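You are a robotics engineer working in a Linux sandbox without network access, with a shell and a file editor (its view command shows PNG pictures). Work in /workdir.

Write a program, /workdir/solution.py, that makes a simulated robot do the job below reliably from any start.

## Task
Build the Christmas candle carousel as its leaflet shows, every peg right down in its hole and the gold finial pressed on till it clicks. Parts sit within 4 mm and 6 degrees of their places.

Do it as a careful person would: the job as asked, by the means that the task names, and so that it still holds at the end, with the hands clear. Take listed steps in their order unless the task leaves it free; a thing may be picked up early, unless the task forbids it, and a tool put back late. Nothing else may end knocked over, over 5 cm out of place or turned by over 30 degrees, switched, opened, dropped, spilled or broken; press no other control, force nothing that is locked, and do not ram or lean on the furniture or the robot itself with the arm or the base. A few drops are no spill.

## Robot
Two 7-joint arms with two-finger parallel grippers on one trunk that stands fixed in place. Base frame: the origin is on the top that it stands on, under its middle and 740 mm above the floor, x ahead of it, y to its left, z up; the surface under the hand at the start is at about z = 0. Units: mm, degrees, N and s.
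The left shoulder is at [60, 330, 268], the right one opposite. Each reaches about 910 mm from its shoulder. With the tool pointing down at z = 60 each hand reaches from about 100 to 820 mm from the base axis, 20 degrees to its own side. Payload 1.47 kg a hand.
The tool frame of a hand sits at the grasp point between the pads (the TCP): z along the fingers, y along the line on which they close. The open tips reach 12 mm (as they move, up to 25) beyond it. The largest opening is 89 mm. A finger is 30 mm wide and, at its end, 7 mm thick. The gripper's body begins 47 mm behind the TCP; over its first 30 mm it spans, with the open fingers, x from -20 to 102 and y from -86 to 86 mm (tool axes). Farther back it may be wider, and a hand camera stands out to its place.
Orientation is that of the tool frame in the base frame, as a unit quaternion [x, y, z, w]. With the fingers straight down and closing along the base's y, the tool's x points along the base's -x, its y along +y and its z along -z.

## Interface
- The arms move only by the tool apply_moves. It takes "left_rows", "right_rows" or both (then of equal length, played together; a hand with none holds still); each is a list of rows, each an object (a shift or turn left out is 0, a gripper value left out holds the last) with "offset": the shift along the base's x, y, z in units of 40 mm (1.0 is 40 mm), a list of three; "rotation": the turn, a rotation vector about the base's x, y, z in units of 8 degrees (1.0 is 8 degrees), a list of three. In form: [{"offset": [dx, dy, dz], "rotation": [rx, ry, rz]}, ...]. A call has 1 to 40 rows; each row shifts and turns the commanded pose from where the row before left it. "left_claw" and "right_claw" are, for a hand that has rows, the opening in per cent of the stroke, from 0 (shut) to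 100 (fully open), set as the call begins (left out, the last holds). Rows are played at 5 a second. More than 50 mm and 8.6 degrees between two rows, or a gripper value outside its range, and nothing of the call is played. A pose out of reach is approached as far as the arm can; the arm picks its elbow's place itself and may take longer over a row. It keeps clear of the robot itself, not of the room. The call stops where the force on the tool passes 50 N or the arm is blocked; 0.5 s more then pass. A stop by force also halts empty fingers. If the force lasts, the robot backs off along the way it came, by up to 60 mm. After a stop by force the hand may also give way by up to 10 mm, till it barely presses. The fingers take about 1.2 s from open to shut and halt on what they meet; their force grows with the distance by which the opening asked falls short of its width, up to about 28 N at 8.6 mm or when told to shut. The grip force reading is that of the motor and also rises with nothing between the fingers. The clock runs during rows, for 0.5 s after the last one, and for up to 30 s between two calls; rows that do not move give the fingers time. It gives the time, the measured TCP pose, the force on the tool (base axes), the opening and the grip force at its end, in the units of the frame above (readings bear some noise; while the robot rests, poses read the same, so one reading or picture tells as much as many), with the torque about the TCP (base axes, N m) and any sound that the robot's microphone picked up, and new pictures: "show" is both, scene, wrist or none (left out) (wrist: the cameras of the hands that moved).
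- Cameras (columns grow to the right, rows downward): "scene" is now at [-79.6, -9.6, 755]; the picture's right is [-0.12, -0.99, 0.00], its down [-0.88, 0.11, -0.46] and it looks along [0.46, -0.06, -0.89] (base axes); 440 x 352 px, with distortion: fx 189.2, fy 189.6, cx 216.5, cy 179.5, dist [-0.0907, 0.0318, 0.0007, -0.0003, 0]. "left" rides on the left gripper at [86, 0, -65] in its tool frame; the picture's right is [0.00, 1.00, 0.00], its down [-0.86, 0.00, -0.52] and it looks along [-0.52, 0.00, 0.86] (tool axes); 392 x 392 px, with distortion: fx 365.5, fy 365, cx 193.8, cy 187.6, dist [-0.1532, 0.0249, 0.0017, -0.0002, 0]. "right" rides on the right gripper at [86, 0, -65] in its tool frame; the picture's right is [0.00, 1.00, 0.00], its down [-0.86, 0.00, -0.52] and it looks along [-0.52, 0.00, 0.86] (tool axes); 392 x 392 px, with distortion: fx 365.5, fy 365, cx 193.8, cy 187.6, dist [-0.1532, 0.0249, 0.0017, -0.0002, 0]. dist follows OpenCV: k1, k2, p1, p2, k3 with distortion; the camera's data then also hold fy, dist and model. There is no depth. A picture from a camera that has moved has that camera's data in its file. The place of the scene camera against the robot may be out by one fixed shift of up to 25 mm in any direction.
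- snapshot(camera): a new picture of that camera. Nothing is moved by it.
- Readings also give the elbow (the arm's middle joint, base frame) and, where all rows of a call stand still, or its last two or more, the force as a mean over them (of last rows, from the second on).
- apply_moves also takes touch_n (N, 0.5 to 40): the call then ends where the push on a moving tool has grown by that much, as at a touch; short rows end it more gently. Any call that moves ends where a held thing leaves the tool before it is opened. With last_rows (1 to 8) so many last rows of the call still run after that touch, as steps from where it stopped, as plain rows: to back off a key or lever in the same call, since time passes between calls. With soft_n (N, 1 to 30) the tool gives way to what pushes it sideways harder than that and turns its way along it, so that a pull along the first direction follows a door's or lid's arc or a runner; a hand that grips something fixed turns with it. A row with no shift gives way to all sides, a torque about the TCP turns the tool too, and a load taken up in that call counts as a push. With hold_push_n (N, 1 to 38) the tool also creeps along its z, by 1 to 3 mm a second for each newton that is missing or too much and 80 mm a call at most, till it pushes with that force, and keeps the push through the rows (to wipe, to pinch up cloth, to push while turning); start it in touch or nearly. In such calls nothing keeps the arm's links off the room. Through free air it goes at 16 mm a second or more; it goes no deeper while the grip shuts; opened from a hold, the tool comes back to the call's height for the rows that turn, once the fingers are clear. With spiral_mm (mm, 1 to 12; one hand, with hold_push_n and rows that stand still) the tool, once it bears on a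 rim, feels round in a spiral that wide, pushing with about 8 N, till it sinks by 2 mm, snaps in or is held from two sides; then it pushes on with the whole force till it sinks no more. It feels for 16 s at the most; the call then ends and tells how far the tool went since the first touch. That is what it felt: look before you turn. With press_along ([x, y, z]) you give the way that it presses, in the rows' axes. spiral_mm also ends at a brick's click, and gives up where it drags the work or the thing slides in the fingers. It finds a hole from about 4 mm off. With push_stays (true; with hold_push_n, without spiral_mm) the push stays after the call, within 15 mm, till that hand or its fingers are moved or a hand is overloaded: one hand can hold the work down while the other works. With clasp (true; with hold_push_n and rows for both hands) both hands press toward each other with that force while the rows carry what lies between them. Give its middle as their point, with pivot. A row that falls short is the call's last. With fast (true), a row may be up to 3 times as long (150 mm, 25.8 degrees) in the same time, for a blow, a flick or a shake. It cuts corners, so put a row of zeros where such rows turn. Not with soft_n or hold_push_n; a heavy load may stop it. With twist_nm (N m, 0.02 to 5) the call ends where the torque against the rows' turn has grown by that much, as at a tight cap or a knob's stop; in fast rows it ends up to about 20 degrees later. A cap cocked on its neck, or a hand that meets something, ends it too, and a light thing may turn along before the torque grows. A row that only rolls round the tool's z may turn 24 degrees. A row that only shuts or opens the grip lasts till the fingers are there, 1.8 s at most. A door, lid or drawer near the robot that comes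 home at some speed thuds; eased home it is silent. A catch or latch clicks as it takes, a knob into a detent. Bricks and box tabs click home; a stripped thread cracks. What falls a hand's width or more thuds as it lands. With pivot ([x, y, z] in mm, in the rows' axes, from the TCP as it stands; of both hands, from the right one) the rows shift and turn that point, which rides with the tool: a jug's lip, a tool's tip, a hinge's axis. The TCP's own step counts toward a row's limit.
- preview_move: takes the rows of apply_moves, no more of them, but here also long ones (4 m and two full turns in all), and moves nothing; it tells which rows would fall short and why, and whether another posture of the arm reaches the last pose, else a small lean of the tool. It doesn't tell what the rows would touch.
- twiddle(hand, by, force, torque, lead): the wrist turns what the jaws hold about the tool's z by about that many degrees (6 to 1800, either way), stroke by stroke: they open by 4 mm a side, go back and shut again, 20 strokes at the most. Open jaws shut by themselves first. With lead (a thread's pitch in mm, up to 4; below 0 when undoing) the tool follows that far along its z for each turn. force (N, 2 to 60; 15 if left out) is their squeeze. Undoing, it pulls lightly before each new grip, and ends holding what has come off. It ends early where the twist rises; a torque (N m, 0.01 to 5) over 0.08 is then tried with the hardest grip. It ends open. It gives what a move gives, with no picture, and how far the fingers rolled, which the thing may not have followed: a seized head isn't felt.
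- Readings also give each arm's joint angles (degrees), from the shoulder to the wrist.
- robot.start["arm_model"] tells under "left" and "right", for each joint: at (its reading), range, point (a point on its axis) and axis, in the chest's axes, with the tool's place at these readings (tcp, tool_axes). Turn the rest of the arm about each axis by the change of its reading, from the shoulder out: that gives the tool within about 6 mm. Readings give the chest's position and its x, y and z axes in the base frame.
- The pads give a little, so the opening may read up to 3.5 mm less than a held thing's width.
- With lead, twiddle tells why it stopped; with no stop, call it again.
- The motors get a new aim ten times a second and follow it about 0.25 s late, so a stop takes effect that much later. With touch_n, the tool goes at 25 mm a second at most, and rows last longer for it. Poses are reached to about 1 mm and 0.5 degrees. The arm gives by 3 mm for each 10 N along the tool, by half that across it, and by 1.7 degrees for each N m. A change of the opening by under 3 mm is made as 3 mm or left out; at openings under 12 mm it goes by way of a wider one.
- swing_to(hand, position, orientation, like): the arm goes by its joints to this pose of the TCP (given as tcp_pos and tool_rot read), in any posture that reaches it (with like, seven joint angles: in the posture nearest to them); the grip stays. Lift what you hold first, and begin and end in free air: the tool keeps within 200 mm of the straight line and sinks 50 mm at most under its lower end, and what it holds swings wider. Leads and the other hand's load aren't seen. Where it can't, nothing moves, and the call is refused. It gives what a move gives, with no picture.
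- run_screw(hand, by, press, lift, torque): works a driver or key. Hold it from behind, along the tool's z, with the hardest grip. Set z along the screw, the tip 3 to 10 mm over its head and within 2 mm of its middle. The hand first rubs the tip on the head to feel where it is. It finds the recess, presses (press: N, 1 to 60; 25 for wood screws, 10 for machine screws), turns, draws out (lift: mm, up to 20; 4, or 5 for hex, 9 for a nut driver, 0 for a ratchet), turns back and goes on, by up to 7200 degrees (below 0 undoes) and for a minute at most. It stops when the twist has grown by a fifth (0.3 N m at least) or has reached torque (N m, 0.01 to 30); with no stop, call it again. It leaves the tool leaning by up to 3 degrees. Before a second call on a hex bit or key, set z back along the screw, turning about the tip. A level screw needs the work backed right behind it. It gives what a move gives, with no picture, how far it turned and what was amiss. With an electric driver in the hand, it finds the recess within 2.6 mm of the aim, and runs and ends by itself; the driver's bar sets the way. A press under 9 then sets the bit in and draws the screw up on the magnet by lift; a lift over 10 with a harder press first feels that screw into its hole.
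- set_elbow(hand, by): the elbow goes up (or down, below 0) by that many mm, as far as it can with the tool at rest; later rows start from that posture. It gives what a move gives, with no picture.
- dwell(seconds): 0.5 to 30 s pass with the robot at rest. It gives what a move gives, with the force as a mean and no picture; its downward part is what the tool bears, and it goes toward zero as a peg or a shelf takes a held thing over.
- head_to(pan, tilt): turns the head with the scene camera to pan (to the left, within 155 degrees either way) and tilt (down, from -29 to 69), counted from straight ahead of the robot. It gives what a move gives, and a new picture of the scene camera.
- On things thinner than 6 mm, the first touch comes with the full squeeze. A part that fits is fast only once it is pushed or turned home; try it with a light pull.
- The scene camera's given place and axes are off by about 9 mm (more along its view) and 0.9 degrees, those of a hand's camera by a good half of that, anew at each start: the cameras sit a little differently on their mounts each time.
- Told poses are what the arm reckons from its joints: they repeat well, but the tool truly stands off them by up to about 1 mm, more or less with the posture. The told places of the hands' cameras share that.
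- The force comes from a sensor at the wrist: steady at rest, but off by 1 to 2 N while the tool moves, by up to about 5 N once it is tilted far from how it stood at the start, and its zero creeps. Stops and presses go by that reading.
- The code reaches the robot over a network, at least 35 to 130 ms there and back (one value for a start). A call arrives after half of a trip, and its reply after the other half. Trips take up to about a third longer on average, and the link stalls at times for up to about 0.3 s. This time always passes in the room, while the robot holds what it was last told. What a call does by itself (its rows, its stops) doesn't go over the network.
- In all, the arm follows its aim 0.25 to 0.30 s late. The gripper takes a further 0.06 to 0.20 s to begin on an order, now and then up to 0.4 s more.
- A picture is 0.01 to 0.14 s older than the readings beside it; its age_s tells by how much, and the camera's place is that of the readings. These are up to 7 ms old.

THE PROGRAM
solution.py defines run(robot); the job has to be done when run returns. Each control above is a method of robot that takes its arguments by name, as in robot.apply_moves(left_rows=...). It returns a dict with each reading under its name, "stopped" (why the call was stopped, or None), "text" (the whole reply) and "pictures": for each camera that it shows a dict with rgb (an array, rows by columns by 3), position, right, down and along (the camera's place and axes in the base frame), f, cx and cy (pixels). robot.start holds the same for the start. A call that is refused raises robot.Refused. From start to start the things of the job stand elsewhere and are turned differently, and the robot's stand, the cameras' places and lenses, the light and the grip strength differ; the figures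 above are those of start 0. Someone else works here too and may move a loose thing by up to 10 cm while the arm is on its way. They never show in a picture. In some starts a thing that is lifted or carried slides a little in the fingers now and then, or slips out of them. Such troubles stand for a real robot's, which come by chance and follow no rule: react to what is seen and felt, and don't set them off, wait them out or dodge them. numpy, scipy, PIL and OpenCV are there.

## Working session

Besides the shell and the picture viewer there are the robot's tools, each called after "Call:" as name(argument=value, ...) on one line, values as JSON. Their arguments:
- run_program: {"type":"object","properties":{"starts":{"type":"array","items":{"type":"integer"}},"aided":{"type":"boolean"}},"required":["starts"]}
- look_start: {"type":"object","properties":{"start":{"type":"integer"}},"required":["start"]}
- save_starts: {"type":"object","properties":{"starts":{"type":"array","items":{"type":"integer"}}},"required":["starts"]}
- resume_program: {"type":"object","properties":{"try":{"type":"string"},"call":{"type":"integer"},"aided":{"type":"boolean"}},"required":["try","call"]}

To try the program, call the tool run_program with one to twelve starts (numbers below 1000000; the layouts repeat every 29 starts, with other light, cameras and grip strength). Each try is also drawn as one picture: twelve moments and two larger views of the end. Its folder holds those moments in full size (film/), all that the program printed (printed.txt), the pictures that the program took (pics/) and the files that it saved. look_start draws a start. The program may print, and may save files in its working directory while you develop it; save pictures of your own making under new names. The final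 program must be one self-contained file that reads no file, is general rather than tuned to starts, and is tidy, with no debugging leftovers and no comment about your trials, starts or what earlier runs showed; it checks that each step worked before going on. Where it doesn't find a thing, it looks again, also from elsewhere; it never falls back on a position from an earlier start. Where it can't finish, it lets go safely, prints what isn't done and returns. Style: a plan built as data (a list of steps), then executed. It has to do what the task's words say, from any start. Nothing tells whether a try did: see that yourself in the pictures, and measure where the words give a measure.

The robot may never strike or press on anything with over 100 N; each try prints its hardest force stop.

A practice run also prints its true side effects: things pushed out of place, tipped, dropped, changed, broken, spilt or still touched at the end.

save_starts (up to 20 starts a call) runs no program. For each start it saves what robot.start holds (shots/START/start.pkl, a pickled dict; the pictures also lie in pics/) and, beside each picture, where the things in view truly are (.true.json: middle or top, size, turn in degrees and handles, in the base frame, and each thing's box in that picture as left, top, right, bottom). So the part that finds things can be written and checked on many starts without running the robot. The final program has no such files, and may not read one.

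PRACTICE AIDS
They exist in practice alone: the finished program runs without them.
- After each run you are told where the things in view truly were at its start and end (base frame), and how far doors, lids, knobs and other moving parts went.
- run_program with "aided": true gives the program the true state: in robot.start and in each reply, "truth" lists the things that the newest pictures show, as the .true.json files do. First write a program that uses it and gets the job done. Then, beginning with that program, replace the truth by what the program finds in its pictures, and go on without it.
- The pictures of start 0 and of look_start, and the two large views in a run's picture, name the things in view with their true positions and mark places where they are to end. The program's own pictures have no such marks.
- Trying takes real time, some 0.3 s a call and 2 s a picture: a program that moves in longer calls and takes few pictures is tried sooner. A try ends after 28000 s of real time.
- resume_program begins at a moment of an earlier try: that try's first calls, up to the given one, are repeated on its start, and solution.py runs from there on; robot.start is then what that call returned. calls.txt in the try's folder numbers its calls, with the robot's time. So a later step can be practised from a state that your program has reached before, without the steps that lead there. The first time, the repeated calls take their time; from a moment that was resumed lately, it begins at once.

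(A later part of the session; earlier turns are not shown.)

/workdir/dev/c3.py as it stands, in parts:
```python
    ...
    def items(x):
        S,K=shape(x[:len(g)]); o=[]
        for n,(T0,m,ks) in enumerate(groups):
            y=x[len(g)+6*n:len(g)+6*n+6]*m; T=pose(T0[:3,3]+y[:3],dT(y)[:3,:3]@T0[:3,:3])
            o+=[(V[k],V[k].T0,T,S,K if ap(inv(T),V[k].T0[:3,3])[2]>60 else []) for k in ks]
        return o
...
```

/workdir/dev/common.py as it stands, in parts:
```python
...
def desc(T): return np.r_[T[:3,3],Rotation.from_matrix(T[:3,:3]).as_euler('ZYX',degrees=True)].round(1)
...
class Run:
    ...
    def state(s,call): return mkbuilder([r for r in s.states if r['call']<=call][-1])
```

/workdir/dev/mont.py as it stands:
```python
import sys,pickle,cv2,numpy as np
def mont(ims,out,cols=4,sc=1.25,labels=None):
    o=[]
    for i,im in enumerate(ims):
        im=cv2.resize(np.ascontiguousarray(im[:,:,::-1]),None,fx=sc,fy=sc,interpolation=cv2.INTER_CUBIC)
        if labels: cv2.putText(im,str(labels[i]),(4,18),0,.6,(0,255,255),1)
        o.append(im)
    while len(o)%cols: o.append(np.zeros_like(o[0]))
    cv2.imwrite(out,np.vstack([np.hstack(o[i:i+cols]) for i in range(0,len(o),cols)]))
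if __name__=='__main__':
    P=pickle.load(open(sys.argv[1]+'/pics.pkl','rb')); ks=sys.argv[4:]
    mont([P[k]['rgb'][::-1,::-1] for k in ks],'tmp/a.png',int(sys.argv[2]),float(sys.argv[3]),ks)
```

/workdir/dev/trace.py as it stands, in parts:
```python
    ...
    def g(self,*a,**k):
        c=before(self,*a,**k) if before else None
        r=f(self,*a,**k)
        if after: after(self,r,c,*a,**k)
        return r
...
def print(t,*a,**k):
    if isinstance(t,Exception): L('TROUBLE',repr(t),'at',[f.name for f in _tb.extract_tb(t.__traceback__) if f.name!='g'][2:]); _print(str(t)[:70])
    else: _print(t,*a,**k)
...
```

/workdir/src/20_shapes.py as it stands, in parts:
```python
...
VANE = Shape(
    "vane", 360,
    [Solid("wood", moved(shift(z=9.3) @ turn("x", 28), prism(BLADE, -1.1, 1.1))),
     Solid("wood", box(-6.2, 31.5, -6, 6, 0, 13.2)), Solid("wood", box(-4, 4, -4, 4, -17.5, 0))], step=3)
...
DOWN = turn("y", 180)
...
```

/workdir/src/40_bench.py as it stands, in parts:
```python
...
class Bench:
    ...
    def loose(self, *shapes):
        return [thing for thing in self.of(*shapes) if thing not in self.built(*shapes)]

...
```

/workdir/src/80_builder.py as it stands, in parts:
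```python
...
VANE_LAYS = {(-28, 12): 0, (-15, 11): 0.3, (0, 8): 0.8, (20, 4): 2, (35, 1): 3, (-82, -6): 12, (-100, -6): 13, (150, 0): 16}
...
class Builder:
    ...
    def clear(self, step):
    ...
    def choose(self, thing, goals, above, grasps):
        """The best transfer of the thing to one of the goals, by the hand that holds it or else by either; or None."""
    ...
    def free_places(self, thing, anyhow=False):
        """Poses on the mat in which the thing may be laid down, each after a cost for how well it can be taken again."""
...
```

```bash
cd /workdir && pkill -f t26.py; cat dev/common.py dev/t25.py dev/t20.py; grep -h "turn-relay" runs/017_start*/log.txt | grep vane | grep -v None | sed -E "s/ +/ /g" | cut -c1-300 | head -20
```

```text
import pickle,time,glob,sys,json,os
sys.path.insert(0,'/workdir/dev')
from mont import mont
for _f in sorted(glob.glob('/workdir/src/*.py')): exec(compile(open(_f).read(),_f,'exec'))
np.set_printoptions(precision=2,suppress=True,linewidth=170)
def toolpose(read,h): return pose(read[h+'_tcp_pos'],Rotation.from_quat(read[h+'_tool_rot']).as_matrix())
def load(run,mounts=None):
    P=pickle.load(open(f'/workdir/runs/{run}/pics.pkl','rb')); V={}
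    if mounts is None:
        cal=pickle.load(open('/workdir/tmp/cal0.pkl','rb')); mounts={h:motion(cal[h[0].upper()]) for h in HANDS}; mounts['scene']=np.eye(4)
    for k,p in P.items():
        h=p.get('hand') or ('right' if k.startswith(('baseR','cr','rack')) else 'left')
        v=View(p,mounts[h]); v.hand=h; v.read=p.get('read')
        if h!='scene':
            v.tool=toolpose(v.read,h) if v.read else v.told@inv(CAMERA)
            v.in_front=[Thing(fingers(round(v.read[h+'_gripper_width']) if v.read else 89),v.tool)]
        V[k]=v
    return V,mounts
def draw(v,things,size=400,crop=True,others=(),gamma=.8,pad=10,more=(),raw=False):
    uv=[v.pixels(outline(v,t.shape,t.pose,[o for o in list(others)+list(things) if o is not t])[0]) for t in things]
    al=np.vstack(uv+[np.zeros((0,2))])
    if crop and len(al): lo,hi=al.min(0),al.max(0); c=(lo+hi)/2; h=(hi-lo).max()/2+pad
    else: c=v.middle; h=v.size.max()/2-14
    sc=size/2/h*(1 if v.size[0]!=v.size[1] else -1)
    A=np.array([[sc,0,size/2-sc*c[0]],[0,sc,size/2-sc*c[1]]])
    im=(255*(cv2.warpAffine(v.image,A,(size,size),flags=cv2.INTER_CUBIC).clip(0,255)/255)**gamma).astype(np.uint8)
    uv+=[v.pixels(outline(v,t.shape,t.pose,[o for o in more if o is not t])[0]) for t in more if t not in things]
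    if raw: return im
    for u,col in zip(uv,[(0,255,255),(255,0,255),(0,255,0),(80,120,255)]*20):
        for p in u@A[:,:2].T+A[:,2]: cv2.circle(im,(int(p[0]*16),int(p[1]*16)),12,col,-1,cv2.LINE_AA,4)
    return im
def show(ims,cols=4,labels=None,out='/workdir/tmp/a.png'): mont(ims,out,cols,1,labels)
def desc(T): return np.r_[T[:3,3],Rotation.from_matrix(T[:3,:3]).as_euler('ZYX',degrees=True)].round(1)
NAMES={'carousel base':BASE,'round turntable':TURNTABLE,'toadstool':TOADSTOOL,'fir tree':TREE,'turned pillar':PILLAR,'candle':CANDLE,'three-cornered crown':CROWN,'long spindle':SPINDLE,'fan hub':HUB,'fan vane':VANE}
def truth(start):
    T={}
    for f in glob.glob(f'/workdir/shots/{start}/pics/*.true.json'):
        for t in json.load(open(f))['things']: T[(t['name'],tuple(t['centre']))]=t
    out=[]
    for t in T.values():
        s=NAMES.get(t['name'])
        if s and t['tilt']<3: out.append(Thing(s,shift(*t['centre'])@turn('z',t['yaw'])@shift(*-s.centre)))
    return out
def fit(S,P,vs,spread,others=(),hinge=None): return fitted(Thing(S,P),vs,spread,others,hinge)
def sup(v,S,F,o=()): return edge_support(v,Thing(S,F),o)[0]
SH={s.name:s for s in list(globals().values()) if isinstance(s,Shape)}
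def stream(f):
    out=[]; f=open(f,'rb')
    while True:
        try: out.append(pickle.load(f))
        except Exception: return out
def mkthings(rec):
    T=[Thing(SH[n],p.copy(),None,m) for n,p,h,m in rec['things']]
    for t,(n,p,h,m) in zip(T,rec['things']): t.home=None if h is None else T[h]
    return T
class FakeRobot:
    class Refused(Exception): pass
    def __init__(s,read): s.start=read
    def preview_move(s,**k): return dict(text="every row is in reach")
def mkbuilder(rec):
    b=Builder(FakeRobot(rec["read"]),PLAN); b.bench.things=T=mkthings(rec); b.crew.surveyed=True
    for a,r in zip(b.crew.arms,rec['arms']):
        a.mount[:]=r['mount']; a.tint=r['tint']; a.grip=r['grip']; a.held=None if r['held'] is None else T[r['held']]
    return b
class Run:
    def __init__(s,name):
        s.dir=glob.glob(f'/workdir/runs/{name}')[0]; s.looks={r['n']:r for r in stream(s.dir+'/looks.pkl')}; s.states=stream(s.dir+'/states.pkl')
        s.mounts=[a['mount'] for a in s.states[-1]['arms']]; s.tints=[a['tint'] for a in s.states[-1]['arms']]
    def view(s,n):
        r=s.looks[n]; b=mkbuilder(r); i=HANDS.index(r['hand']); a=b.crew.arms[i]; p=dict(r['pic']); p['rgb']=cv2.imdecode(p['rgb'],1)
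        v=View(p,s.mounts[i],a.in_front(a.tool),s.tints[i]); v.n=n; v.hand=r['hand']; v.tool=a.tool; v.b=b; v.where=r['where']; return v
    def state(s,call): return mkbuilder([r for r in s.states if r['call']<=call][-1])
from common import *
class Got(Exception): pass
def plan(b,t,step=None):
    step=step or next(s for s in INSERTS if s.shape is t.shape)
    def take(tr,lift): raise Got(tr)
    b.take=take
    for k,f in (('firm',lambda:b.fit_in(t,step,firm_grasps)),('turn',lambda:b.relay(t,turning_grasps)),('MS-direct',lambda:b.fit_in(t,step,makeshift_grasps)),('MS-relay',lambda:b.relay(t,makeshift_grasps))):
        try: f()
        except Got as e: return k,e.args[0]
    return 'NONE',None
if __name__=='__main__':
  for name,shape in (('017_start14',TREE),('017_start15',TREE),('017_start6',TREE),('017_start10',TOADSTOOL)):
    b=mkbuilder(Run(name).states[-1]); t=min(b.bench.loose(shape),key=lambda t:t.centre[0])
    for k in range(2):
        t0=time.time(); kind,tr=plan(b,t)
        print(name,kind,round(time.time()-t0),tr and (tr.arm.hand,round(float(tr.cost),1),desc(tr.grasp.frame).tolist(),tr.grasp.width,round(float(tr.grasp.cost),1),desc(t.pose@tr.grasp.frame@DOWN)[3:].tolist(),tr.take_clearance,tr.short),flush=True)
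from common import *
from collections import Counter
def why(space,thing,grasp,above):
    tool=thing.pose@grasp.frame
    if not np.isfinite(awkwardness(space.arm,tool,grasp.width)): return 'a'
    boxes=gripper_boxes(grasp.width,grasp.width+5); g=space.box_gaps(tool,boxes)
    if g[:4].min()<0.9: return 'f'
    if g[4:].min()<3: return 'b'
    if not finger_room(space,tool,grasp.width,(2.5,5,9)): return 'r'
    shut=gripper_boxes(grasp.width,grasp.width)
    if not all(space.box_gaps(shift(z=z)@tool,shut).min()>1 for z in (20,above)): return 'l'
    P=space.chain.postures(tool)
    if not len(P): return 'k'
    if space.arm_gaps(P).max()<0: return 'g'
    if not space.postures([tool@shift(z=-BACK_OFF),tool,shift(z=above)@tool]): return 'p'
    return '#'
if __name__=='__main__':
  for name,shape in (('017_start14',TREE),('017_start15',TREE),('017_start6',TREE)):
    b=mkbuilder(Run(name).states[-1]); t=min(b.bench.loose(shape),key=lambda t:t.centre[0]); print(name,desc(t.pose))
    t.pose=shift(*t.pose[:2,3])
    S=[b.crew.space(a,[t],[REST]) for a in b.crew.arms]
    for lean in range(-60,61,15):
        g=list(grasps_from_above(np.eye(4),*UPRIGHT_GRIPS[shape],[lean]))[0]
        print(f'{lean:4}',*[''.join(why(s,t,Grasp(turn('z',k+(180 if lean<0 else 0))@g.frame,g.width,0),45) for k in range(-120,121,15)) for s in S])
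```

```bash
cd /workdir && grep -h "choose vane" runs/017_start*/log.txt runs/016_start*/log.txt | grep -v None | grep -E " -8[0-9]\.[0-9 ]\]| 1[45][0-9]\.[0-9 ]\] " | sed -E "s/ +/ /g" | cut -c1-330 | head -12; cd dev; cat > t27.py <<'E'
from common import *
from t25 import plan
for name,call in (('020_start7',724),('020_start14',836)):
    R=Run(name); b=R.state(call); t=[t for t in b.bench.loose(VANE)][0]; print(desc(t.pose))
    keep=dict(VANE_LAYS)
    for k,c in keep.items():
        VANE_LAYS.clear(); VANE_LAYS[k]=c
        goals=b.free_places(t); tr=b.choose(t,goals,55,turning_grasps)
        print(k,c,len(goals),round(min(g[0] for g in goals),1),tr and (tr.arm.hand,round(float(tr.cost),1),desc(tr.grasp.frame).tolist(),round(tr.grasp.cost,1),desc(tr.goal@tr.grasp.frame@DOWN).tolist()))
    VANE_LAYS.update(keep)
E
python3 t27.py
```

```text
[1055 2124s] choose vane [ 505.9 -145.3 12. -17. 3. -56.4] turning 3.0 s -> ('right', 'cost', 35.6, 'grasp', [27.6, -28.1, 6.6, -150.0, 0.0, 90.0], 'take', [1.2, 27.5, 38.5], 'leave', [499.2, -502.2, 40.0, 94.4, 23.7, 8.7], 'goal', [90.0, -6.0, -82.0], 2.5, 5, 0)
[1077 2171s] choose vane [ 500.1 -526.8 6.4 89.5 -7.4 -81.8] turning 0.7 s -> ('right', 'cost', 14.6, 'grasp', [24.0, -24.2, 6.6, -165.0, 0.0, 90.0], 'take', [91.7, 7.5, 8.2], 'leave', [511.5, -502.6, 35.8, 122.1, 8.9, 8.1], 'goal', [120.0, -6.0, -82.0], 9, 5, 0)
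[1096 2213s] choose vane [ 523.4 -519.5 6.2 119.7 -7.4 -81.8] turning 1.0 s -> ('right', 'cost', 16.4, 'grasp', [24.0, -24.2, 6.6, -165.0, 0.0, 90.0], 'take', [121.8, 7.4, 8.2], 'leave', [501.3, -454.6, 35.8, -87.9, 8.9, 8.1], 'goal', [-90.0, -6.0, -82.0], 9, 5, 0)
[1117 2261s] choose vane [ 499.2 -432.5 6.1 -90.8 -7.4 -82.1] turning 1.1 s -> ('right', 'cost', 15.4, 'grasp', [24.0, -24.2, 6.6, -165.0, 0.0, 90.0], 'take', [-88.8, 7.5, 7.9], 'leave', [401.3, -454.6, 35.8, -87.9, 8.9, 8.1], 'goal', [-90.0, -6.0, -82.0], 9, 5, 0)
[618 1170s] choose vane [364.3 413.8 6.4 -66.2 -7.5 -81.8] turning 1.4 s -> ('left', 'cost', 7.4, 'grasp', [24.0, -24.2, 6.6, -165.0, 0.0, 90.0], 'take', [-64.1, 7.4, 8.2], 'leave', [254.8, 117.1, 36.8, 101.3, 10.0, 49.0], 'goal', [90.0, 0.0, -42.0], 9, 5, 0)
[642 1220s] choose vane [228.5 90.9 5.9 81.8 -6.9 -80.6] turning 6.1 s -> ('left', 'cost', 8.0, 'grasp', [22.0, -23.4, 6.6, 180.0, 0.0, 90.0], 'take', [81.8, -6.9, 9.4], 'leave', [264.8, 125.5, 36.2, 120.0, 0.0, 48.0], 'goal', [120.0, 0.0, -42.0], 9, 5, 0)
[661 1267s] choose vane [260.2 97.3 6.2 117.8 -7.4 -80.5] turning 5.4 s -> ('left', 'cost', 7.5, 'grasp', [22.0, -20.9, 6.6, 180.0, 0.0, 90.0], 'take', [117.8, -7.4, 9.5], 'leave', [263.2, 124.6, 34.6, 120.0, 0.0, 48.0], 'goal', [120.0, 0.0, -42.0], 5, 5, 0)
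[727 1405s] choose vane [261.2 95.6 6.4 117.1 -8.4 -84.5] turning 3.3 s -> ('left', 'cost', 6.2, 'grasp', [22.0, -20.9, 6.6, 180.0, 0.0, 90.0], 'take', [117.1, -8.4, 5.5], 'leave', [263.2, 124.6, 34.6, 120.0, 0.0, 48.0], 'goal', [120.0, 0.0, -42.0], 9, 5, 0)
[748 1455s] choose vane [259.9 96.4 6.1 125.1 -7.2 -80.4] turning 5.6 s -> ('left', 'cost', 7.6, 'grasp', [20.0, -24.2, 6.6, 165.0, 0.0, 90.0], 'take', [122.4, -22.0, 10.2], 'leave', [270.7, 139.4, 36.8, 138.7, -10.0, 49.0], 'goal', [150.0, 0.0, -42.0], 9, 5, 0)
[726 1384s] choose vane [327.7 305.5 6.7 -18.4 -7.5 -82.2] turning 5.9 s -> ('right', 'cost', 10.5, 'grasp', [22.0, -20.9, 6.6, 180.0, 0.0, 90.0], 'take', [-18.4, -7.5, 7.8], 'leave', [352.3, -518.3, 34.6, -30.0, 0.0, 48.0], 'goal', [-30.0, 0.0, -42.0], 2.5, 5, 0)
[752 1448s] choose vane [ 341.4 -491.6 6.5 -24.4 -7.2 -80.4] turning 1.7 s -> ('right', 'cost', 7.2, 'grasp', [24.0, -24.2, 6.6, -165.0, 0.0, 90.0], 'take', [-21.9, 7.6, 9.6], 'leave', [355.7, -507.6, 36.8, -48.7, 10.0, 49.0], 'goal', [-60.0, 0.0, -42.0], 9, 5, 0)
[768 1491s] choose vane [ 341.5 -491.6 6.6 -24.6 -7.3 -81.9] turning 2.1 s -> ('right', 'cost', 8.2, 'grasp', [22.0, -23.4, 6.6, 180.0, 0.0, 90.0], 'take', [-24.6, -7.3, 8.1], 'leave', [351.3, -519.9, 36.2, -30.0, 0.0, 48.0], 'goal', [-30.0, 0.0, -42.0], 9, 5, 0)
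[ 338.8 -495.     6.6  -32.3   -7.3  -82. ]
(-28, 12) 0 36 0.6 None
(-15, 11) 0.3 36 0.9 None
(0, 8) 0.8 36 1.4 None
(20, 4) 2 36 2.6 None
(35, 1) 3 36 3.6 None
(-82, -6) 12 36 12.6 ('right', 13.8, [24.0, -24.2, 6.6, 15.0, 0.0, -90.0], 0.8, [358.7, -506.2, 35.8, 152.1, -8.9, -8.1])
(-100, -6) 13 36 13.6 ('right', 15.3, [24.0, -24.2, 6.6, 15.0, 0.0, -90.0], 0.8, [375.1, -493.8, 39.5, 117.4, -8.8, 10.1])
(150, 0) 16 36 16.6 None
[ 345.1 -478.3   17.  -179.2    3.3  152.2]
(150, 0) 16 36 16.6 ('right', 17.8, [-0.0, 1.9, -30.0, 90.0, -15.0, 0.0], 0.8, [346.9, -494.3, 41.4, -90.0, 15.0, 0.0])
(-28, 12) 0 36 0.6 None
(-15, 11) 0.3 36 0.9 None
(0, 8) 0.8 36 1.4 None
(20, 4) 2 36 2.6 None
(35, 1) 3 36 3.6 None
(-82, -6) 12 36 12.6 None
(-100, -6) 13 36 13.6 None
```

```bash
cd /workdir; for r in runs/017_start*/ runs/020_start{0,1,2,3,16,15}/; do grep -h "choose vane" $r/log.txt | grep -v None | grep -E "turn|make" | python3 -c "
import sys,re
for l in list(sys.stdin)[:5]:
    l=re.sub(r'-?\d+\.\d(?!\d)',lambda m:str(round(float(m[0]))),l); l=re.sub(r'[\s,\']+',' ',l).replace('[ ','[').replace('. ',' '); print('$r'[5:],re.sub(r' \d+s\]',']',l,count=1)[:200])"; done; grep -n "VANE = " -B12 -A14 src/20_shapes.py; grep -n "def gripper_boxes" -A22 src/*.py; grep -n "def rests" -A22 src/*.py
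```

```text
017_start11/ [162] choose vane [387 311 26 1 -1 1] turning 2 s -> ( left cost 4 grasp [-15 0 26 0 0 180] take [-179 1 -1] leave [164 -194 46 180 -11 15] goal [0 11 -15] 9 5 0) 
017_start13/ [162] choose vane [370 35 27 0 -1 1] turning 2 s -> ( right cost 3 grasp [-15 0 26 0 0 180] take [180 1 -1] leave [194 -502 44 30 -12 28] goal [-150 12 -28] 9 5 0) 
017_start13/ [194] choose vane [130 -34 18 53 14 -27] turning 4 s -> ( right cost 11 grasp [17 -8 23 180 0 155] take [53 14 -2] leave [190 57 38 120 12 -3] goal [120 12 -28] 9 5 0) 
017_start13/ [629] choose vane [102 190 17 35 14 -27] turning 1 s -> ( right cost 11 grasp [17 -12 21 180 0 140] take [35 14 13] leave [394 -520 38 120 12 12] goal [120 12 -28] 9 5 0) 
017_start13/ [696] choose vane [102 190 17 35 14 -27] turning 1 s -> ( right cost 11 grasp [17 -12 21 180 0 140] take [35 14 13] leave [231 182 38 -120 12 12] goal [-120 12 -28] 9 5 0) 
017_start13/ [702] choose vane [102 190 17 35 14 -27] turning 1 s -> ( left cost 12 grasp [15 -18 19 168 8 124] take [28 0 27] leave [228 134 39 83 -1 26] goal [90 12 -28] 9 5 0) 
017_start16/ [178] choose vane [531 -200 17 -5 14 -27] turning 1 s -> ( right cost 12 grasp [-17 -12 21 0 0 -140] take [175 -14 -13] leave [222 -578 45 -90 -12 -12] goal [90 12 -28] 9 5 0) 
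017_start16/ [208] choose vane [506 -142 17 -18 14 -28] turning 1 s -> ( right cost 12 grasp [-19 -14 23 -10 -11 -139] take [159 1 -12] leave [222 -579 48 -93 3 -12] goal [90 12 -28] 9 5 0) 
017_start16/ [229] choose vane [506 -143 12 -18 12 -29] turning 2 s -> ( right cost 16 grasp [-23 -15 24 -20 -22 -136] take [157 18 -11] leave [223 -582 50 -96 17 -12] goal [90 12 -28] 9 5 0) 
017_start16/ [249] choose vane [506 -145 12 -17 3 -56] turning 3 s -> ( left cost 17 grasp [-28 -26 7 -30 0 -90] take [146 22 -36] leave [103 70 41 -146 3 -60] goal [60 12 -28] 9 2 0) 
017_start16/ [846] choose vane [506 -145 12 -17 3 -57] turning 2 s -> ( right cost 22 grasp [-16 -26 7 30 0 -90] take [-179 -28 -38] leave [439 -505 37 -155 -24 11] goal [30 -6 -100] 9 5 0) 
017_start19/ [168] choose vane [341 -16 26 -2 -1 1 ] turning 2 s -> ( right cost 2 grasp [-15 0 26 0 0 180] take [178 1 -1] leave [148 -3 46 -150 -11 15] goal [30 11 -15] 9 5 0) 
020_start0/ [177] choose vane [372 24 27 0 -2 1] turn-relay 7 s -> ( right cost 3 grasp [15 0 26 0 0 180] take [-180 2 -1] leave [312 -494 40 120 -11 15] goal [-60 11 -15] 9 5 0) 
020_start0/ [700] choose vane [154 183 28 163 11 153] turn-relay 2 s -> ( right cost 21 grasp [0 0 -27 -90 0 0] take [79 -26 -12] leave [226 113 38 0 -30 0] goal [90 0 150] 9 5 0) 
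020_start1/ [188] choose vane [363 327 25 -4 -1 1] turn-relay 1 s -> ( left cost 3 grasp [15 0 26 0 0 180] take [176 1 -1] leave [100 -141 40 150 -11 15] goal [-30 11 -15] 9 5 0) 
020_start2/ [161] choose vane [349 271 27 5 -1 1] turn-relay 5 s -> ( right cost 5 grasp [15 0 26 0 0 180] take [-175 1 -1] leave [474 -268 40 -150 -11 15] goal [30 11 -15] 9 5 0) 
020_start16/ [180] choose vane [531 -200 17 -5 14 -27] turn-relay 1 s -> ( right cost 12 grasp [15 -14 23 -10 -11 -139] take [171 1 -13] leave [222 -546 41 -93 3 -12] goal [90 12 -28] 9 5 0) 
020_start15/ [654] choose vane [323 340 29 -179 10 151] turn-relay 3 s -> ( left cost 20 grasp [0 0 -27 -90 0 0] take [96 -28 -11] leave [267 106 38 90 -30 0] goal [180 0 150] 9 5 0) 
020_start15/ [710] choose vane [321 336 33 178 13 150] turn-relay 3 s -> ( right cost 20 grasp [0 2 -30 90 -15 0] take [-88 15 13] leave [206 73 41 180 15 0] goal [90 0 150] 9 5 0) 
020_start15/ [721] choose vane [323 340 29 -179 10 151] turn-relay 2 s -> ( left cost 20 grasp [0 0 -27 -90 0 0] take [97 -28 -11] leave [267 106 38 90 -30 0] goal [180 0 150] 9 5 0) 
020_start15/ [737] choose vane [321 336 33 178 13 150 ] turn-relay 2 s -> ( left cost 21 grasp [0 0 -27 90 0 0] take [-84 29 15] leave [254 84 38 -120 30 0] goal [150 0 150] 9 5 0) 
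020_start15/ [748] choose vane [322 340 29 179 13 150] turn-relay 5 s -> ( right cost 21 grasp [0 2 -30 -90 15 0] take [92 -15 -13] leave [206 73 41 0 -15 0] goal [90 0 150] 9 5 0) 
179-    + [Mark(circle(6.5, hole), 0, facing=-1) for hole in PILLAR_HOLES + [(0, 0)]], step=5)
180-SPINDLE = Shape(
181-    "spindle", 0,
182-    [Solid("wood", lathe((0, 3), (4.4, 5.9), (144.3, 5.9))), Solid("wood", lathe((144.3, 3.9), (175, 3.9), (178, 2.2)))])
183-HUB = Shape(
184-    "hub", 60, [Solid("red", lathe((0, 28.9), (24, 28.9), corners=36))],
185-    [Mark(circle(28.9, corners=36), 24, hole=False), Mark(circle(4.6), 24), Mark(circle(5.5), 0, facing=-1)]
186-    + [Mark(moved(hole, prism(SQUARE, 0))[:, :2], 24) for hole in VANE_HOLES])
187-FINIAL = Shape(
188-    "finial", 0,
189-    [Solid("gold", lathe((16, 4.1), (19, 8.4), (22.5, 10.1), (26, 10.4), (30, 9.2), (33.5, 6.5), (37.5, 2.1))),
190-     Solid("gold", lathe((0, 8.2), (11, 8.2), (16, 4.1))), Solid("gold", lathe((37.5, 2.1), (46.6, 0.7)))], step=3)
191:VANE = Shape(
192-    "vane", 360,
193-    [Solid("wood", moved(shift(z=9.3) @ turn("x", 28), prism(BLADE, -1.1, 1.1))),
194-     Solid("wood", box(-6.2, 31.5, -6, 6, 0, 13.2)), Solid("wood", box(-4, 4, -4, 4, -17.5, 0))], step=3)
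195-STAND = block("stand", rounded(oblong(-151.4, 146, -46, 46), 4), 20, [circle(5, (x, -26)) for x in (-125, -75, -25)])
196-RACK = block("vane rack", rounded(oblong(-32, 32, -151, 151), 4), 25.6, [SQUARE + hole for hole in RACK_HOLES])
197-LEAFLET = Shape(
198-    "leaflet", 360,
199-    [Solid("paper", np.array([(x, y, z) for x, z in ((0, 0), (106, 290), (212, 0)) for y in (-210.0, 210.0)]))], step=10)
200-POST = Shape(
201-    "post", 360,
202-    [Solid("black", lathe((0, 50), (85, 50))), Solid("black", box(-130, 72, -32, 32, 80, 100)),
203-     Solid("black", np.vstack([prism(circle(26, (-10, 0)), 95), prism(circle(26, (-160, 0)), 720)])),
204-     Solid("black", box(-200, -50, -70, 70, 700, 860))], step=12)
205-# An arm's foot, with the berth that the robot's own control gives it.
src/20_shapes.py:245:def gripper_boxes(narrow, wide):
src/20_shapes.py-246-    """The room that the gripper takes while its opening goes from narrow to wide."""
src/20_shapes.py-247-    ends = np.array([finger_boxes(narrow), finger_boxes(wide)])
src/20_shapes.py-248-    half, tip = wide / 2, fingertip(narrow)
src/20_shapes.py-249-    links = np.array([[(-15, narrow / 2 + 3, -80), (15, half + 22, tip - 40)],
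src/20_shapes.py-250-                      [(-12, half + 22, -80), (12, half + 34, tip - 50)],
src/20_shapes.py-251-                      [(-8, half + 34, -90), (8, 56 + 0.36 * wide, tip - 58)]])
src/20_shapes.py-252-    body = np.array([[(-29, -53, -85), (29, 53, -47)], [(-38, -52, -155), (38, 52, -85)],
src/20_shapes.py-253-                     [(77, -16, -99), (110, 16, -64)], [(38, -8, -126), (84, 8, -86)]])
src/20_shapes.py-254-    return np.vstack([np.stack([ends[:, :, 0].min(0), ends[:, :, 1].max(0)], axis=1),
src/20_shapes.py-255-                      links, np.sort(links * (1, -1, 1), axis=1), body])
src/20_shapes.py-256-
src/20_shapes.py-257-
src/20_shapes.py-258-@lru_cache(maxsize=None)
src/20_shapes.py-259-def fingers(opening):
src/20_shapes.py-260-    return Shape("fingers", 360, [Solid("black", box(*corners.T.ravel())) for corners in finger_boxes(opening)], step=20)
src/20_shapes.py-261-
src/20_shapes.py-262-
src/20_shapes.py-263-@lru_cache(maxsize=None)
src/20_shapes.py-264-def gripper(opening):
src/20_shapes.py-265-    solids = [Solid("black", box(*corners.T.ravel())) for corners in gripper_boxes(opening, opening)]
src/20_shapes.py-266-    return Shape("gripper", 360, solids, step=12)
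src/20_shapes.py-267-
src/35_finding.py:60:def rests(shape):
src/35_finding.py-61-    """The ways in which a shape comes to lie on a level top, with its middle over the origin."""
src/35_finding.py-62-    if shape is VANE:
src/35_finding.py-63-        found = [shape.resting(turn("x", roll), (42, 0, 7)) for roll in (-30, -85, 150)] + [shape.standing(np.eye(4))]
src/35_finding.py-64-    elif shape in (PILLAR, CANDLE, SPINDLE):
src/35_finding.py-65-        found = [shape.resting(turn("y", 90))]
src/35_finding.py-66-    elif shape in (TREE, TOADSTOOL, FINIAL):
src/35_finding.py-67-        found = [np.eye(4), shape.resting(turn("y", 90))]
src/35_finding.py-68-    else:
src/35_finding.py-69-        found = [np.eye(4)]
src/35_finding.py-70-    return [shift(*-moved(rest, shape.centre)[:2]) @ rest for rest in found]
src/35_finding.py-71-
src/35_finding.py-72-
src/35_finding.py-73-def template(view, shape, frame, zoom, half):
src/35_finding.py-74-    """A pattern that answers to the shape's edges in one layer and to its colour in the other."""
src/35_finding.py-75-    middle = view.pixels(shape.centre, frame)
src/35_finding.py-76-    mask = np.zeros((4 * half + 2,) * 2, np.uint8)
src/35_finding.py-77-    for _, flat in view.silhouettes(shape, frame):
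src/35_finding.py-78-        cv2.fillConvexPoly(mask, np.int32(((flat - middle) * zoom + half + 0.25) * 32), 255, shift=4)
src/35_finding.py-79-    mask = np.float32(cv2.resize(mask, None, fx=0.5, fy=0.5, interpolation=cv2.INTER_AREA)) / 255
src/35_finding.py-80-    return np.dstack([mask / (np.hypot(*np.gradient(mask)).sum() + 1), 0.5 * mask / (mask.sum() + 1)])
src/35_finding.py-81-
src/35_finding.py-82-
```

```bash
cd /workdir && cat src/65_space.py src/60_arm.py
```

```text
# ---------------------------------------------------------------- free room and ways through it

class Space:
    """The room that one arm has among the things, with the other arm in any of some postures."""

    def __init__(self, arm, things, other_postures, floor):
        self.arm, self.chain, self.floor, other = arm, arm.chain, floor, arm.other
        self.things = things + [Thing(gripper(round(other.opening)), tool) for tool in other.chain.tool_at(other_postures)]
        self.points = np.vstack([thing.cloud for thing in self.things])
        self.tree = cKDTree(self.points)
        self.other_balls = other.balls(other_postures).reshape(-1, 3)
        self.other_radius = np.tile(RADIUS, len(other_postures))

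    def gap(self, points, enough=40.0):
        """How near the points come to the things."""
        return min(enough, self.tree.query(points, distance_upper_bound=enough)[0].min())

    def box_gaps(self, tool, boxes, enough=25.0):
        """How near each box of the tool comes to the things and the mat."""
        local = moved(inv(tool), self.points)
        local = local[((local > boxes[:, 0].min(0) - enough) & (local < boxes[:, 1].max(0) + enough)).all(1)]
        corners = moved(tool, box_corners(boxes))
        depths = corners[:, 2].copy()
        for thing in self.things:
            if norm(corners - thing.centre, axis=1).min() < thing.shape.radius:
                inside = thing.shape.solids[0].depth_of(moved(inv(thing.pose), corners))
                depths = np.where(inside < 3, np.minimum(inside, depths), depths)
        return np.minimum(box_distance(boxes, local).min(1, initial=enough), depths.reshape(-1, 8).min(1))

    def arm_gaps(self, postures, berth=15):
        """For each posture, the room that the links have to spare, giving the other arm a berth."""
        balls, tools = self.arm.balls(postures), inv(self.chain.tool_at(postures))
        outer, wrist, trunk = LINK >= 2, LINK >= 5, LINK <= 1
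        things = np.minimum(self.tree.query(balls[:, outer], distance_upper_bound=140)[0], balls[:, outer, 2] - 30)
        other = norm(balls[:, :, None] - self.other_balls, axis=-1) - RADIUS[:, None] - self.other_radius
        own = norm(balls[:, wrist, None] - balls[:, None, trunk], axis=-1) - RADIUS[wrist, None] - RADIUS[trunk]
        around = np.concatenate([balls[:, LINK <= 2], np.tile(self.other_balls, (len(balls), 1, 1))], axis=1)
        local = np.einsum("nij,nkj->nki", tools[:, :3, :3], around) + tools[:, None, :3, 3]
        hand = box_distance(gripper_boxes(0, 60), local.reshape(-1, 3)).min(0).reshape(around.shape[:2])
        return np.min([(things - RADIUS[outer]).min(1) - 15, other.min((1, 2)) - berth, own.min((1, 2)) - 28,
                       (hand - np.r_[RADIUS[LINK <= 2] + 17, self.other_radius + berth]).min(1) - 15], axis=0)

    def followed(self, posture, stops):
        """The postures in which the arm goes straight from stop to stop, or None where it can't."""
        stops = [self.chain.tool_at(posture), *stops]
        path = self.chain.follow(posture, [step for leg in zip(stops, stops[1:]) for step in line(*leg, 25.0)])
        if path is not None and self.chain.slack(path).min() > min(4, self.chain.slack(posture) - 1):
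            if self.arm_gaps(path).min() > min(0, self.arm_gaps(posture[None])[0] - 1):
                return path
        return None

    def strain(self, postures):
        """How awkward the postures are: a low elbow, joints near their ends, a straight or flipped wrist."""
        elbows = self.arm.balls(postures)[:, LINK == 3, 2].mean(1)
        ends = np.maximum(0, 30 - self.chain.slack(postures)) / 15
        return np.maximum(0, 540 - elbows) / 100 + ends + np.maximum(0, 35 - postures[:, 5]) / 25 + (postures[:, 2] / 90) ** 2

    def postures(self, stops, count=1):
        """Easy postures at the first stop from which the arm can go on through the others.

        For a single stop, as for a look, the wrist isn't flipped.
        """
        found = self.chain.postures(stops[0])
        flipped = (found[:, 5] < 10) | (np.abs(found[:, 4]) > 110)
        found = found[(self.chain.slack(found) > 7) & (~flipped | (len(stops) > 1))]
        if len(found):
            gaps = self.arm_gaps(found)
            cost = self.strain(found) + np.abs(found - self.arm.joints).max(1) / 250 - np.minimum(gaps, 30) / 30
            found = found[gaps > 0][np.argsort(cost[gaps > 0])]
        good = []
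        for _ in range(count + 3):
            if len(found) and len(good) < count:
                if len(stops) == 1 or self.followed(found[0], stops[1:]) is not None:
                    good.append(found[0])
                found = found[np.abs(found - found[0]).max(1) > 25]
        return good

    def carries(self, path, margin, floor=0.0):
        """Whether the hand and its load keep the margin from all things, and above the floor, along the postures."""
        cloud = gripper(round(self.arm.opening)).cloud
        if self.arm.held:
            load = self.arm.held.shape.cloud
            cloud = np.vstack([cloud, moved(self.arm.grip, load[::1 + len(load) // 400])])
        points = np.array([moved(tool, cloud) for tool in self.chain.tool_at(path)])
        lowest = points[..., 2].min(1)
        return lowest.min() > min(floor, lowest[0] - 5, lowest[-1] - 5) and self.gap(points, margin) >= margin

    def exits(self, posture):
        """Postures in free air that a straight move reaches from this one, the lowest first."""
        tool, found = self.chain.tool_at(posture), []
        away = unit((tool[:3, 3] - self.arm.shoulder) * (1, 1, 0))
        for distance in (0, 40, 90, 150, 220, 300, 380):
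            for direction in (UP, UP + 0.6 * away, UP - 0.6 * away, -tool[:3, 2], away) if distance else (UP,):
                path = self.followed(posture, [shift(*distance * unit(direction)) @ tool])
                if path is not None and self.carries(path[-1:], 28) and self.carries(path, 3):
                    found.append((distance, path[-1]))
                    break
        return found

    def swings(self, start, end):
        """Whether the arm can go from one posture to another by its joints, no nearer to anything than is safe."""
        path = np.linspace(start, end, int(np.abs(end - start).max() / 2.5) + 2)
        gaps = self.arm_gaps(path, 40)
        return gaps.min() > min(-5, gaps[0] - 1) and self.carries(path, 22, self.floor)

    def straight_way(self, stops):
        """A way to the first stop that leaves the arm fit for the others, as a list of one pose; or None."""
        distance, angle = apart(self.arm.tool, stops[0])
        path = self.followed(self.arm.joints, stops[:1]) if angle < 100 else None
        if path is not None and (len(stops) == 1 or self.followed(path[-1], stops[1:]) is not None):
            easy = self.chain.slack(path[-1]) > 15 and path[-1, 5] > 15 and abs(path[-1, 2]) < 90
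            margin = min(20.0, 2 + distance / 8 + angle / 3)
            if (easy or distance < 80) and self.carries(path, margin, self.floor) and self.arm.reaches(stops[0]):
                return [stops[0]]
        return None

    def ways_out(self):
        """The exits from where the arm is now, each with its length and the way there."""
        found = [(rise, posture, self.chain.tool_at(posture)) for rise, posture in self.exits(self.arm.joints)]
        return [(rise, posture, [tool] if rise else []) for rise, posture, tool in found if not rise or self.arm.reaches(tool)]

    def swung_way(self, target, postures):
        """A way to the pose in one of the postures, as a list of poses to glide to and postures to swing to; or None."""
        starts = self.ways_out() if postures else []
        for posture in postures:
            pairs = sorted(product(starts, self.exits(posture)), key=lambda pair: pair[0][0] + pair[1][0])
            for (_, start, way), (_, end) in pairs:
                if self.swings(start, end):
                    return way + [end, target]
        return None

    def way(self, stops):
        return self.straight_way(stops) or self.swung_way(stops[0], self.postures(stops, 3))

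    def way_to_rest(self):
        return self.swung_way(self.chain.tool_at(REST), [REST])

    def detour_to_rest(self):
        """A way to the rest posture by another one that is picked at random; or None."""
        chance = np.random.default_rng(0)
        for _, (_, start, way) in product(range(60), self.ways_out()):
            between = start + chance.random(7) * (REST - start) + chance.normal(size=7) * 20
            if self.chain.slack(between) > 10 and self.swings(start, between) and self.swings(between, REST):
                return way + [between, REST]
        return None

    def way_aside(self):
        """The short straight way that gives the arm the most room; or None."""
        ways = []
        for direction in np.array(list(product((-1, 0, 1), (-1, 0, 1), (0, 1))), float):
            tool = shift(*50 * unit(direction)) @ self.arm.tool
            path = self.followed(self.arm.joints, [tool]) if direction.any() else None
            if path is not None and self.carries(path, 3) and self.arm.reaches(tool):
                hand = self.gap(moved(tool, gripper(round(self.arm.opening)).cloud))
                ways.append((hand + min(10, self.arm_gaps(path[-1:], 40)[0]) + min(20, self.chain.slack(path[-1])), [tool]))
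        return max(ways, key=lambda way: way[0], default=(0, None))[1]


def camera_pose(point, distance, heading, pitch):
    """A camera that looks at the point along a heading, pitched so far from straight down."""
    return shift(*point) @ turn("z", heading) @ turn("y", -pitch) @ DOWN @ turn("z", 90) @ shift(z=-distance)


# ---------------------------------------------------------------- an arm

class Trouble(Exception):
    """Something went otherwise than planned; the step may be tried anew."""


# Balls that cover the links: link, place from the shoulder with all joints at zero, and radius.
BALLS = np.array(sorted({(link, x, side * y, z, radius) for side in (-1, 1) for link, x, y, z, radius in [
    (0, 0, 0, 0, 62), (1, 0, 48, 0, 58), (1, 0, 36, 90, 62), (1, 0, 0, 170, 60), (2, 20, 0, 235, 58),
    (3, 52, 0, 293, 58), (3, 52, 48, 293, 54), (3, 15, 44, 365, 56), (3, -25, 25, 435, 56), (4, -25, 0, 500, 50),
    (4, -25, 0, 565, 62), (5, -25, 0, 635, 78), (5, -101, 0, 625, 50), (5, -101, 0, 690, 50), (6, -101, 0, 745, 50)]}))
LINK, RADIUS = BALLS[:, 0], BALLS[:, 4]
LONG_STRIDE, SHORT_STRIDE = (70, 60, 80, 80, 100, 80, 170), (15, 15, 20, 20, 25, 20, 45)
REST = np.array([5.0, -42.0, -21.0, 113.0, -15.0, 107.0, -67.0])


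class Arm:
    """One arm with its gripper and camera. The readings are shared with the other arm."""

    def __init__(self, robot, readings, hand):
        self.robot, self.readings, self.hand = robot, readings, hand
        self.chain = Chain(readings["arm_model"][hand], np.array(readings["chest position"]))
        self.shoulder = self.chain.points[0]
        upright = inv(self.chain.links(np.zeros(7))[LINK])
        self.ball_places = upright @ np.c_[BALLS[:, 1:4] + self.shoulder, np.ones(len(BALLS))][:, :, None]
        self.mount, self.clicks, self.tried = np.eye(4), 0, []
        self.other = self.tint = self.held = self.grip = self.lost = None

    @property
    def tool(self):
        axes = Rotation.from_quat(self.readings[f"{self.hand}_tool_rot"]).as_matrix()
        return pose(self.readings[f"{self.hand}_tcp_pos"], axes)

    @property
    def joints(self):
        return np.array(self.readings[f"{self.hand}_joint angles"], float)

    @property
    def opening(self):
        return float(np.clip(self.readings[f"{self.hand}_gripper_width"], 0, STROKE))

    @property
    def force(self):
        return np.array(self.readings[f"{self.hand}_force"], float)

    @property
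    def resting(self):
        return np.abs(self.joints - REST).max() < 8

    def balls(self, postures):
        return (self.chain.links(postures)[..., LINK, :, :] @ self.ball_places)[..., :3, 0]

    def call(self, control, **arguments):
        reply = dict(getattr(self.robot, control)(**arguments))
        self.readings.update(reply)
        self.clicks += any(word in str(reply.get("heard")) for word in ("snap", "click"))
        parted = "left the tool" in (reply["stopped"] or "")
        if self.held:
            self.held.pose = self.tool @ self.grip
            if parted or self.opening < 2:
                self.lost, self.held = self.held, None
                raise Trouble(f"the {self.lost.shape.name} slipped out of the {self.hand} hand")
        elif parted:
            reply["stopped"] = None
        return reply

    def rows(self, steps):
        return {f"{self.hand}_rows": [{"offset": (step[:3] / 40).tolist(), "rotation": (step[3:] / 8).tolist()}
                                      for step in np.array(steps, float)]}

    def reaches(self, *stops):
        """Whether the robot's own control would take the tool straight through these poses."""
        steps = [difference(start, end) for start, end in zip((self.tool, *stops), stops)]
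        return "every row is in reach" in self.robot.preview_move(**self.rows(steps))["text"]

    def play(self, steps, opening=None, **options):
        """Plays shifts and turns, each as one row."""
        if opening is not None:
            options[f"{self.hand}_claw"] = float(np.clip(100 * opening / STROKE, 0, 100))
        reply = self.call("apply_moves", **self.rows(steps), **options)
        if reply["stopped"] and not ("touch_n" in options and "as much as was asked" in reply["stopped"]):
            raise Trouble(f"the {self.hand} arm {reply['stopped']}")
        return reply

    def glide(self, target, step=40.0, **options):
        """Goes straight to the pose, by so many mm a row. Tells whether a touch ended the move."""
        for _ in range(2):
            poses = [self.tool] + line(self.tool, target, step, min(8.0, step))
            steps = [difference(start, end) for start, end in zip(poses, poses[1:])]
            if any(self.play(steps[k:k + 40], **options)["stopped"] for k in range(0, len(steps), 40)):
                return True
            distance, angle = apart(self.tool, target)
            if distance < 10 and angle < 4:
                return False
        raise Trouble(f"the {self.hand} arm fell short by {distance:.0f} mm and {angle:.0f} degrees")

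    def press(self, most):
        """Presses straight down, a little harder each time, up to that force. Tells whether something has clicked."""
        start, zero, clicks, total = self.tool, self.force[2], self.clicks, np.zeros(6)
        while self.clicks == clicks and self.force[2] - zero < most and total[2] > -45:
            step = 0.6 * difference(self.tool, start)
            step[2] = -2.0
            self.play([step])
            total += step
        self.play([-total / 4] * 4)
        return self.clicks > clicks

    def settle(self, target, within=0.3):
        """Corrects the last fraction of a mm. Each correction rides on a hop, as the arm ignores tiny moves."""
        hop = np.array([0, 0, 2.6, 0, 0, 0])
        for gain in (0.8, 0.5, 0.4):
            miss = difference(self.tool, target)
            foot = (target - self.tool) @ (self.grip if self.held else np.eye(4))[:, 3]
            if norm(foot[:2]) < within and abs(foot[2]) < 1 and norm(miss[3:]) < 0.6:
                return
            self.play([gain * miss + hop, -hop])

    def swing(self, posture, stride=LONG_STRIDE):
        """Goes to a posture by the joints, in stages that are short enough to keep to the planned way.

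        Where a stage is refused, the arm takes shorter ones, and at last feels its way straight on.
        """
        stages = int(np.ceil((np.abs(posture - self.joints) / stride).max()))
        for stage in np.linspace(self.joints, posture, stages + 1)[1:]:
            tool = self.chain.tool_at(stage)
            try:
                stopped = self.call("swing_to", hand=self.hand, position=tool[:3, 3].tolist(), like=stage.tolist(),
                                    orientation=Rotation.from_matrix(tool[:3, :3]).as_quat().tolist())["stopped"]
            except self.robot.Refused:
                stopped = self.glide(tool, touch_n=7) if stride == SHORT_STRIDE else self.swing(stage, SHORT_STRIDE)
            if stopped:
                raise Trouble(f"the {self.hand} arm was stopped on its way")

    def travel(self, way):
        """Glides to the poses and swings to the postures of a way."""
        for leg in way:
            if leg.ndim == 1:
                self.swing(leg)
            elif max(apart(self.tool, leg)) > 2:
                self.glide(leg)

    def set_opening(self, opening):
        if abs(opening - self.opening) > 1.5:
            self.play([np.zeros(6)], opening)

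    def let_go(self, clearance):
        self.held = None
        self.set_opening(min(STROKE, self.opening + 2 * clearance))

    def in_front(self, tool):
        return [Thing(fingers(round(self.opening)), tool), Thing(gripper(round(self.other.opening)), self.other.tool)]

    def camera_at(self, tool):
        return Camera(tool @ CAMERA, self.mount, self.in_front(tool))

    def look(self):
        picture = self.play([np.zeros(6)], show="wrist")["pictures"][self.hand]
        view = View(picture, self.mount, self.in_front(self.tool), self.tint)
        self.tint = view.tint
        return view
```

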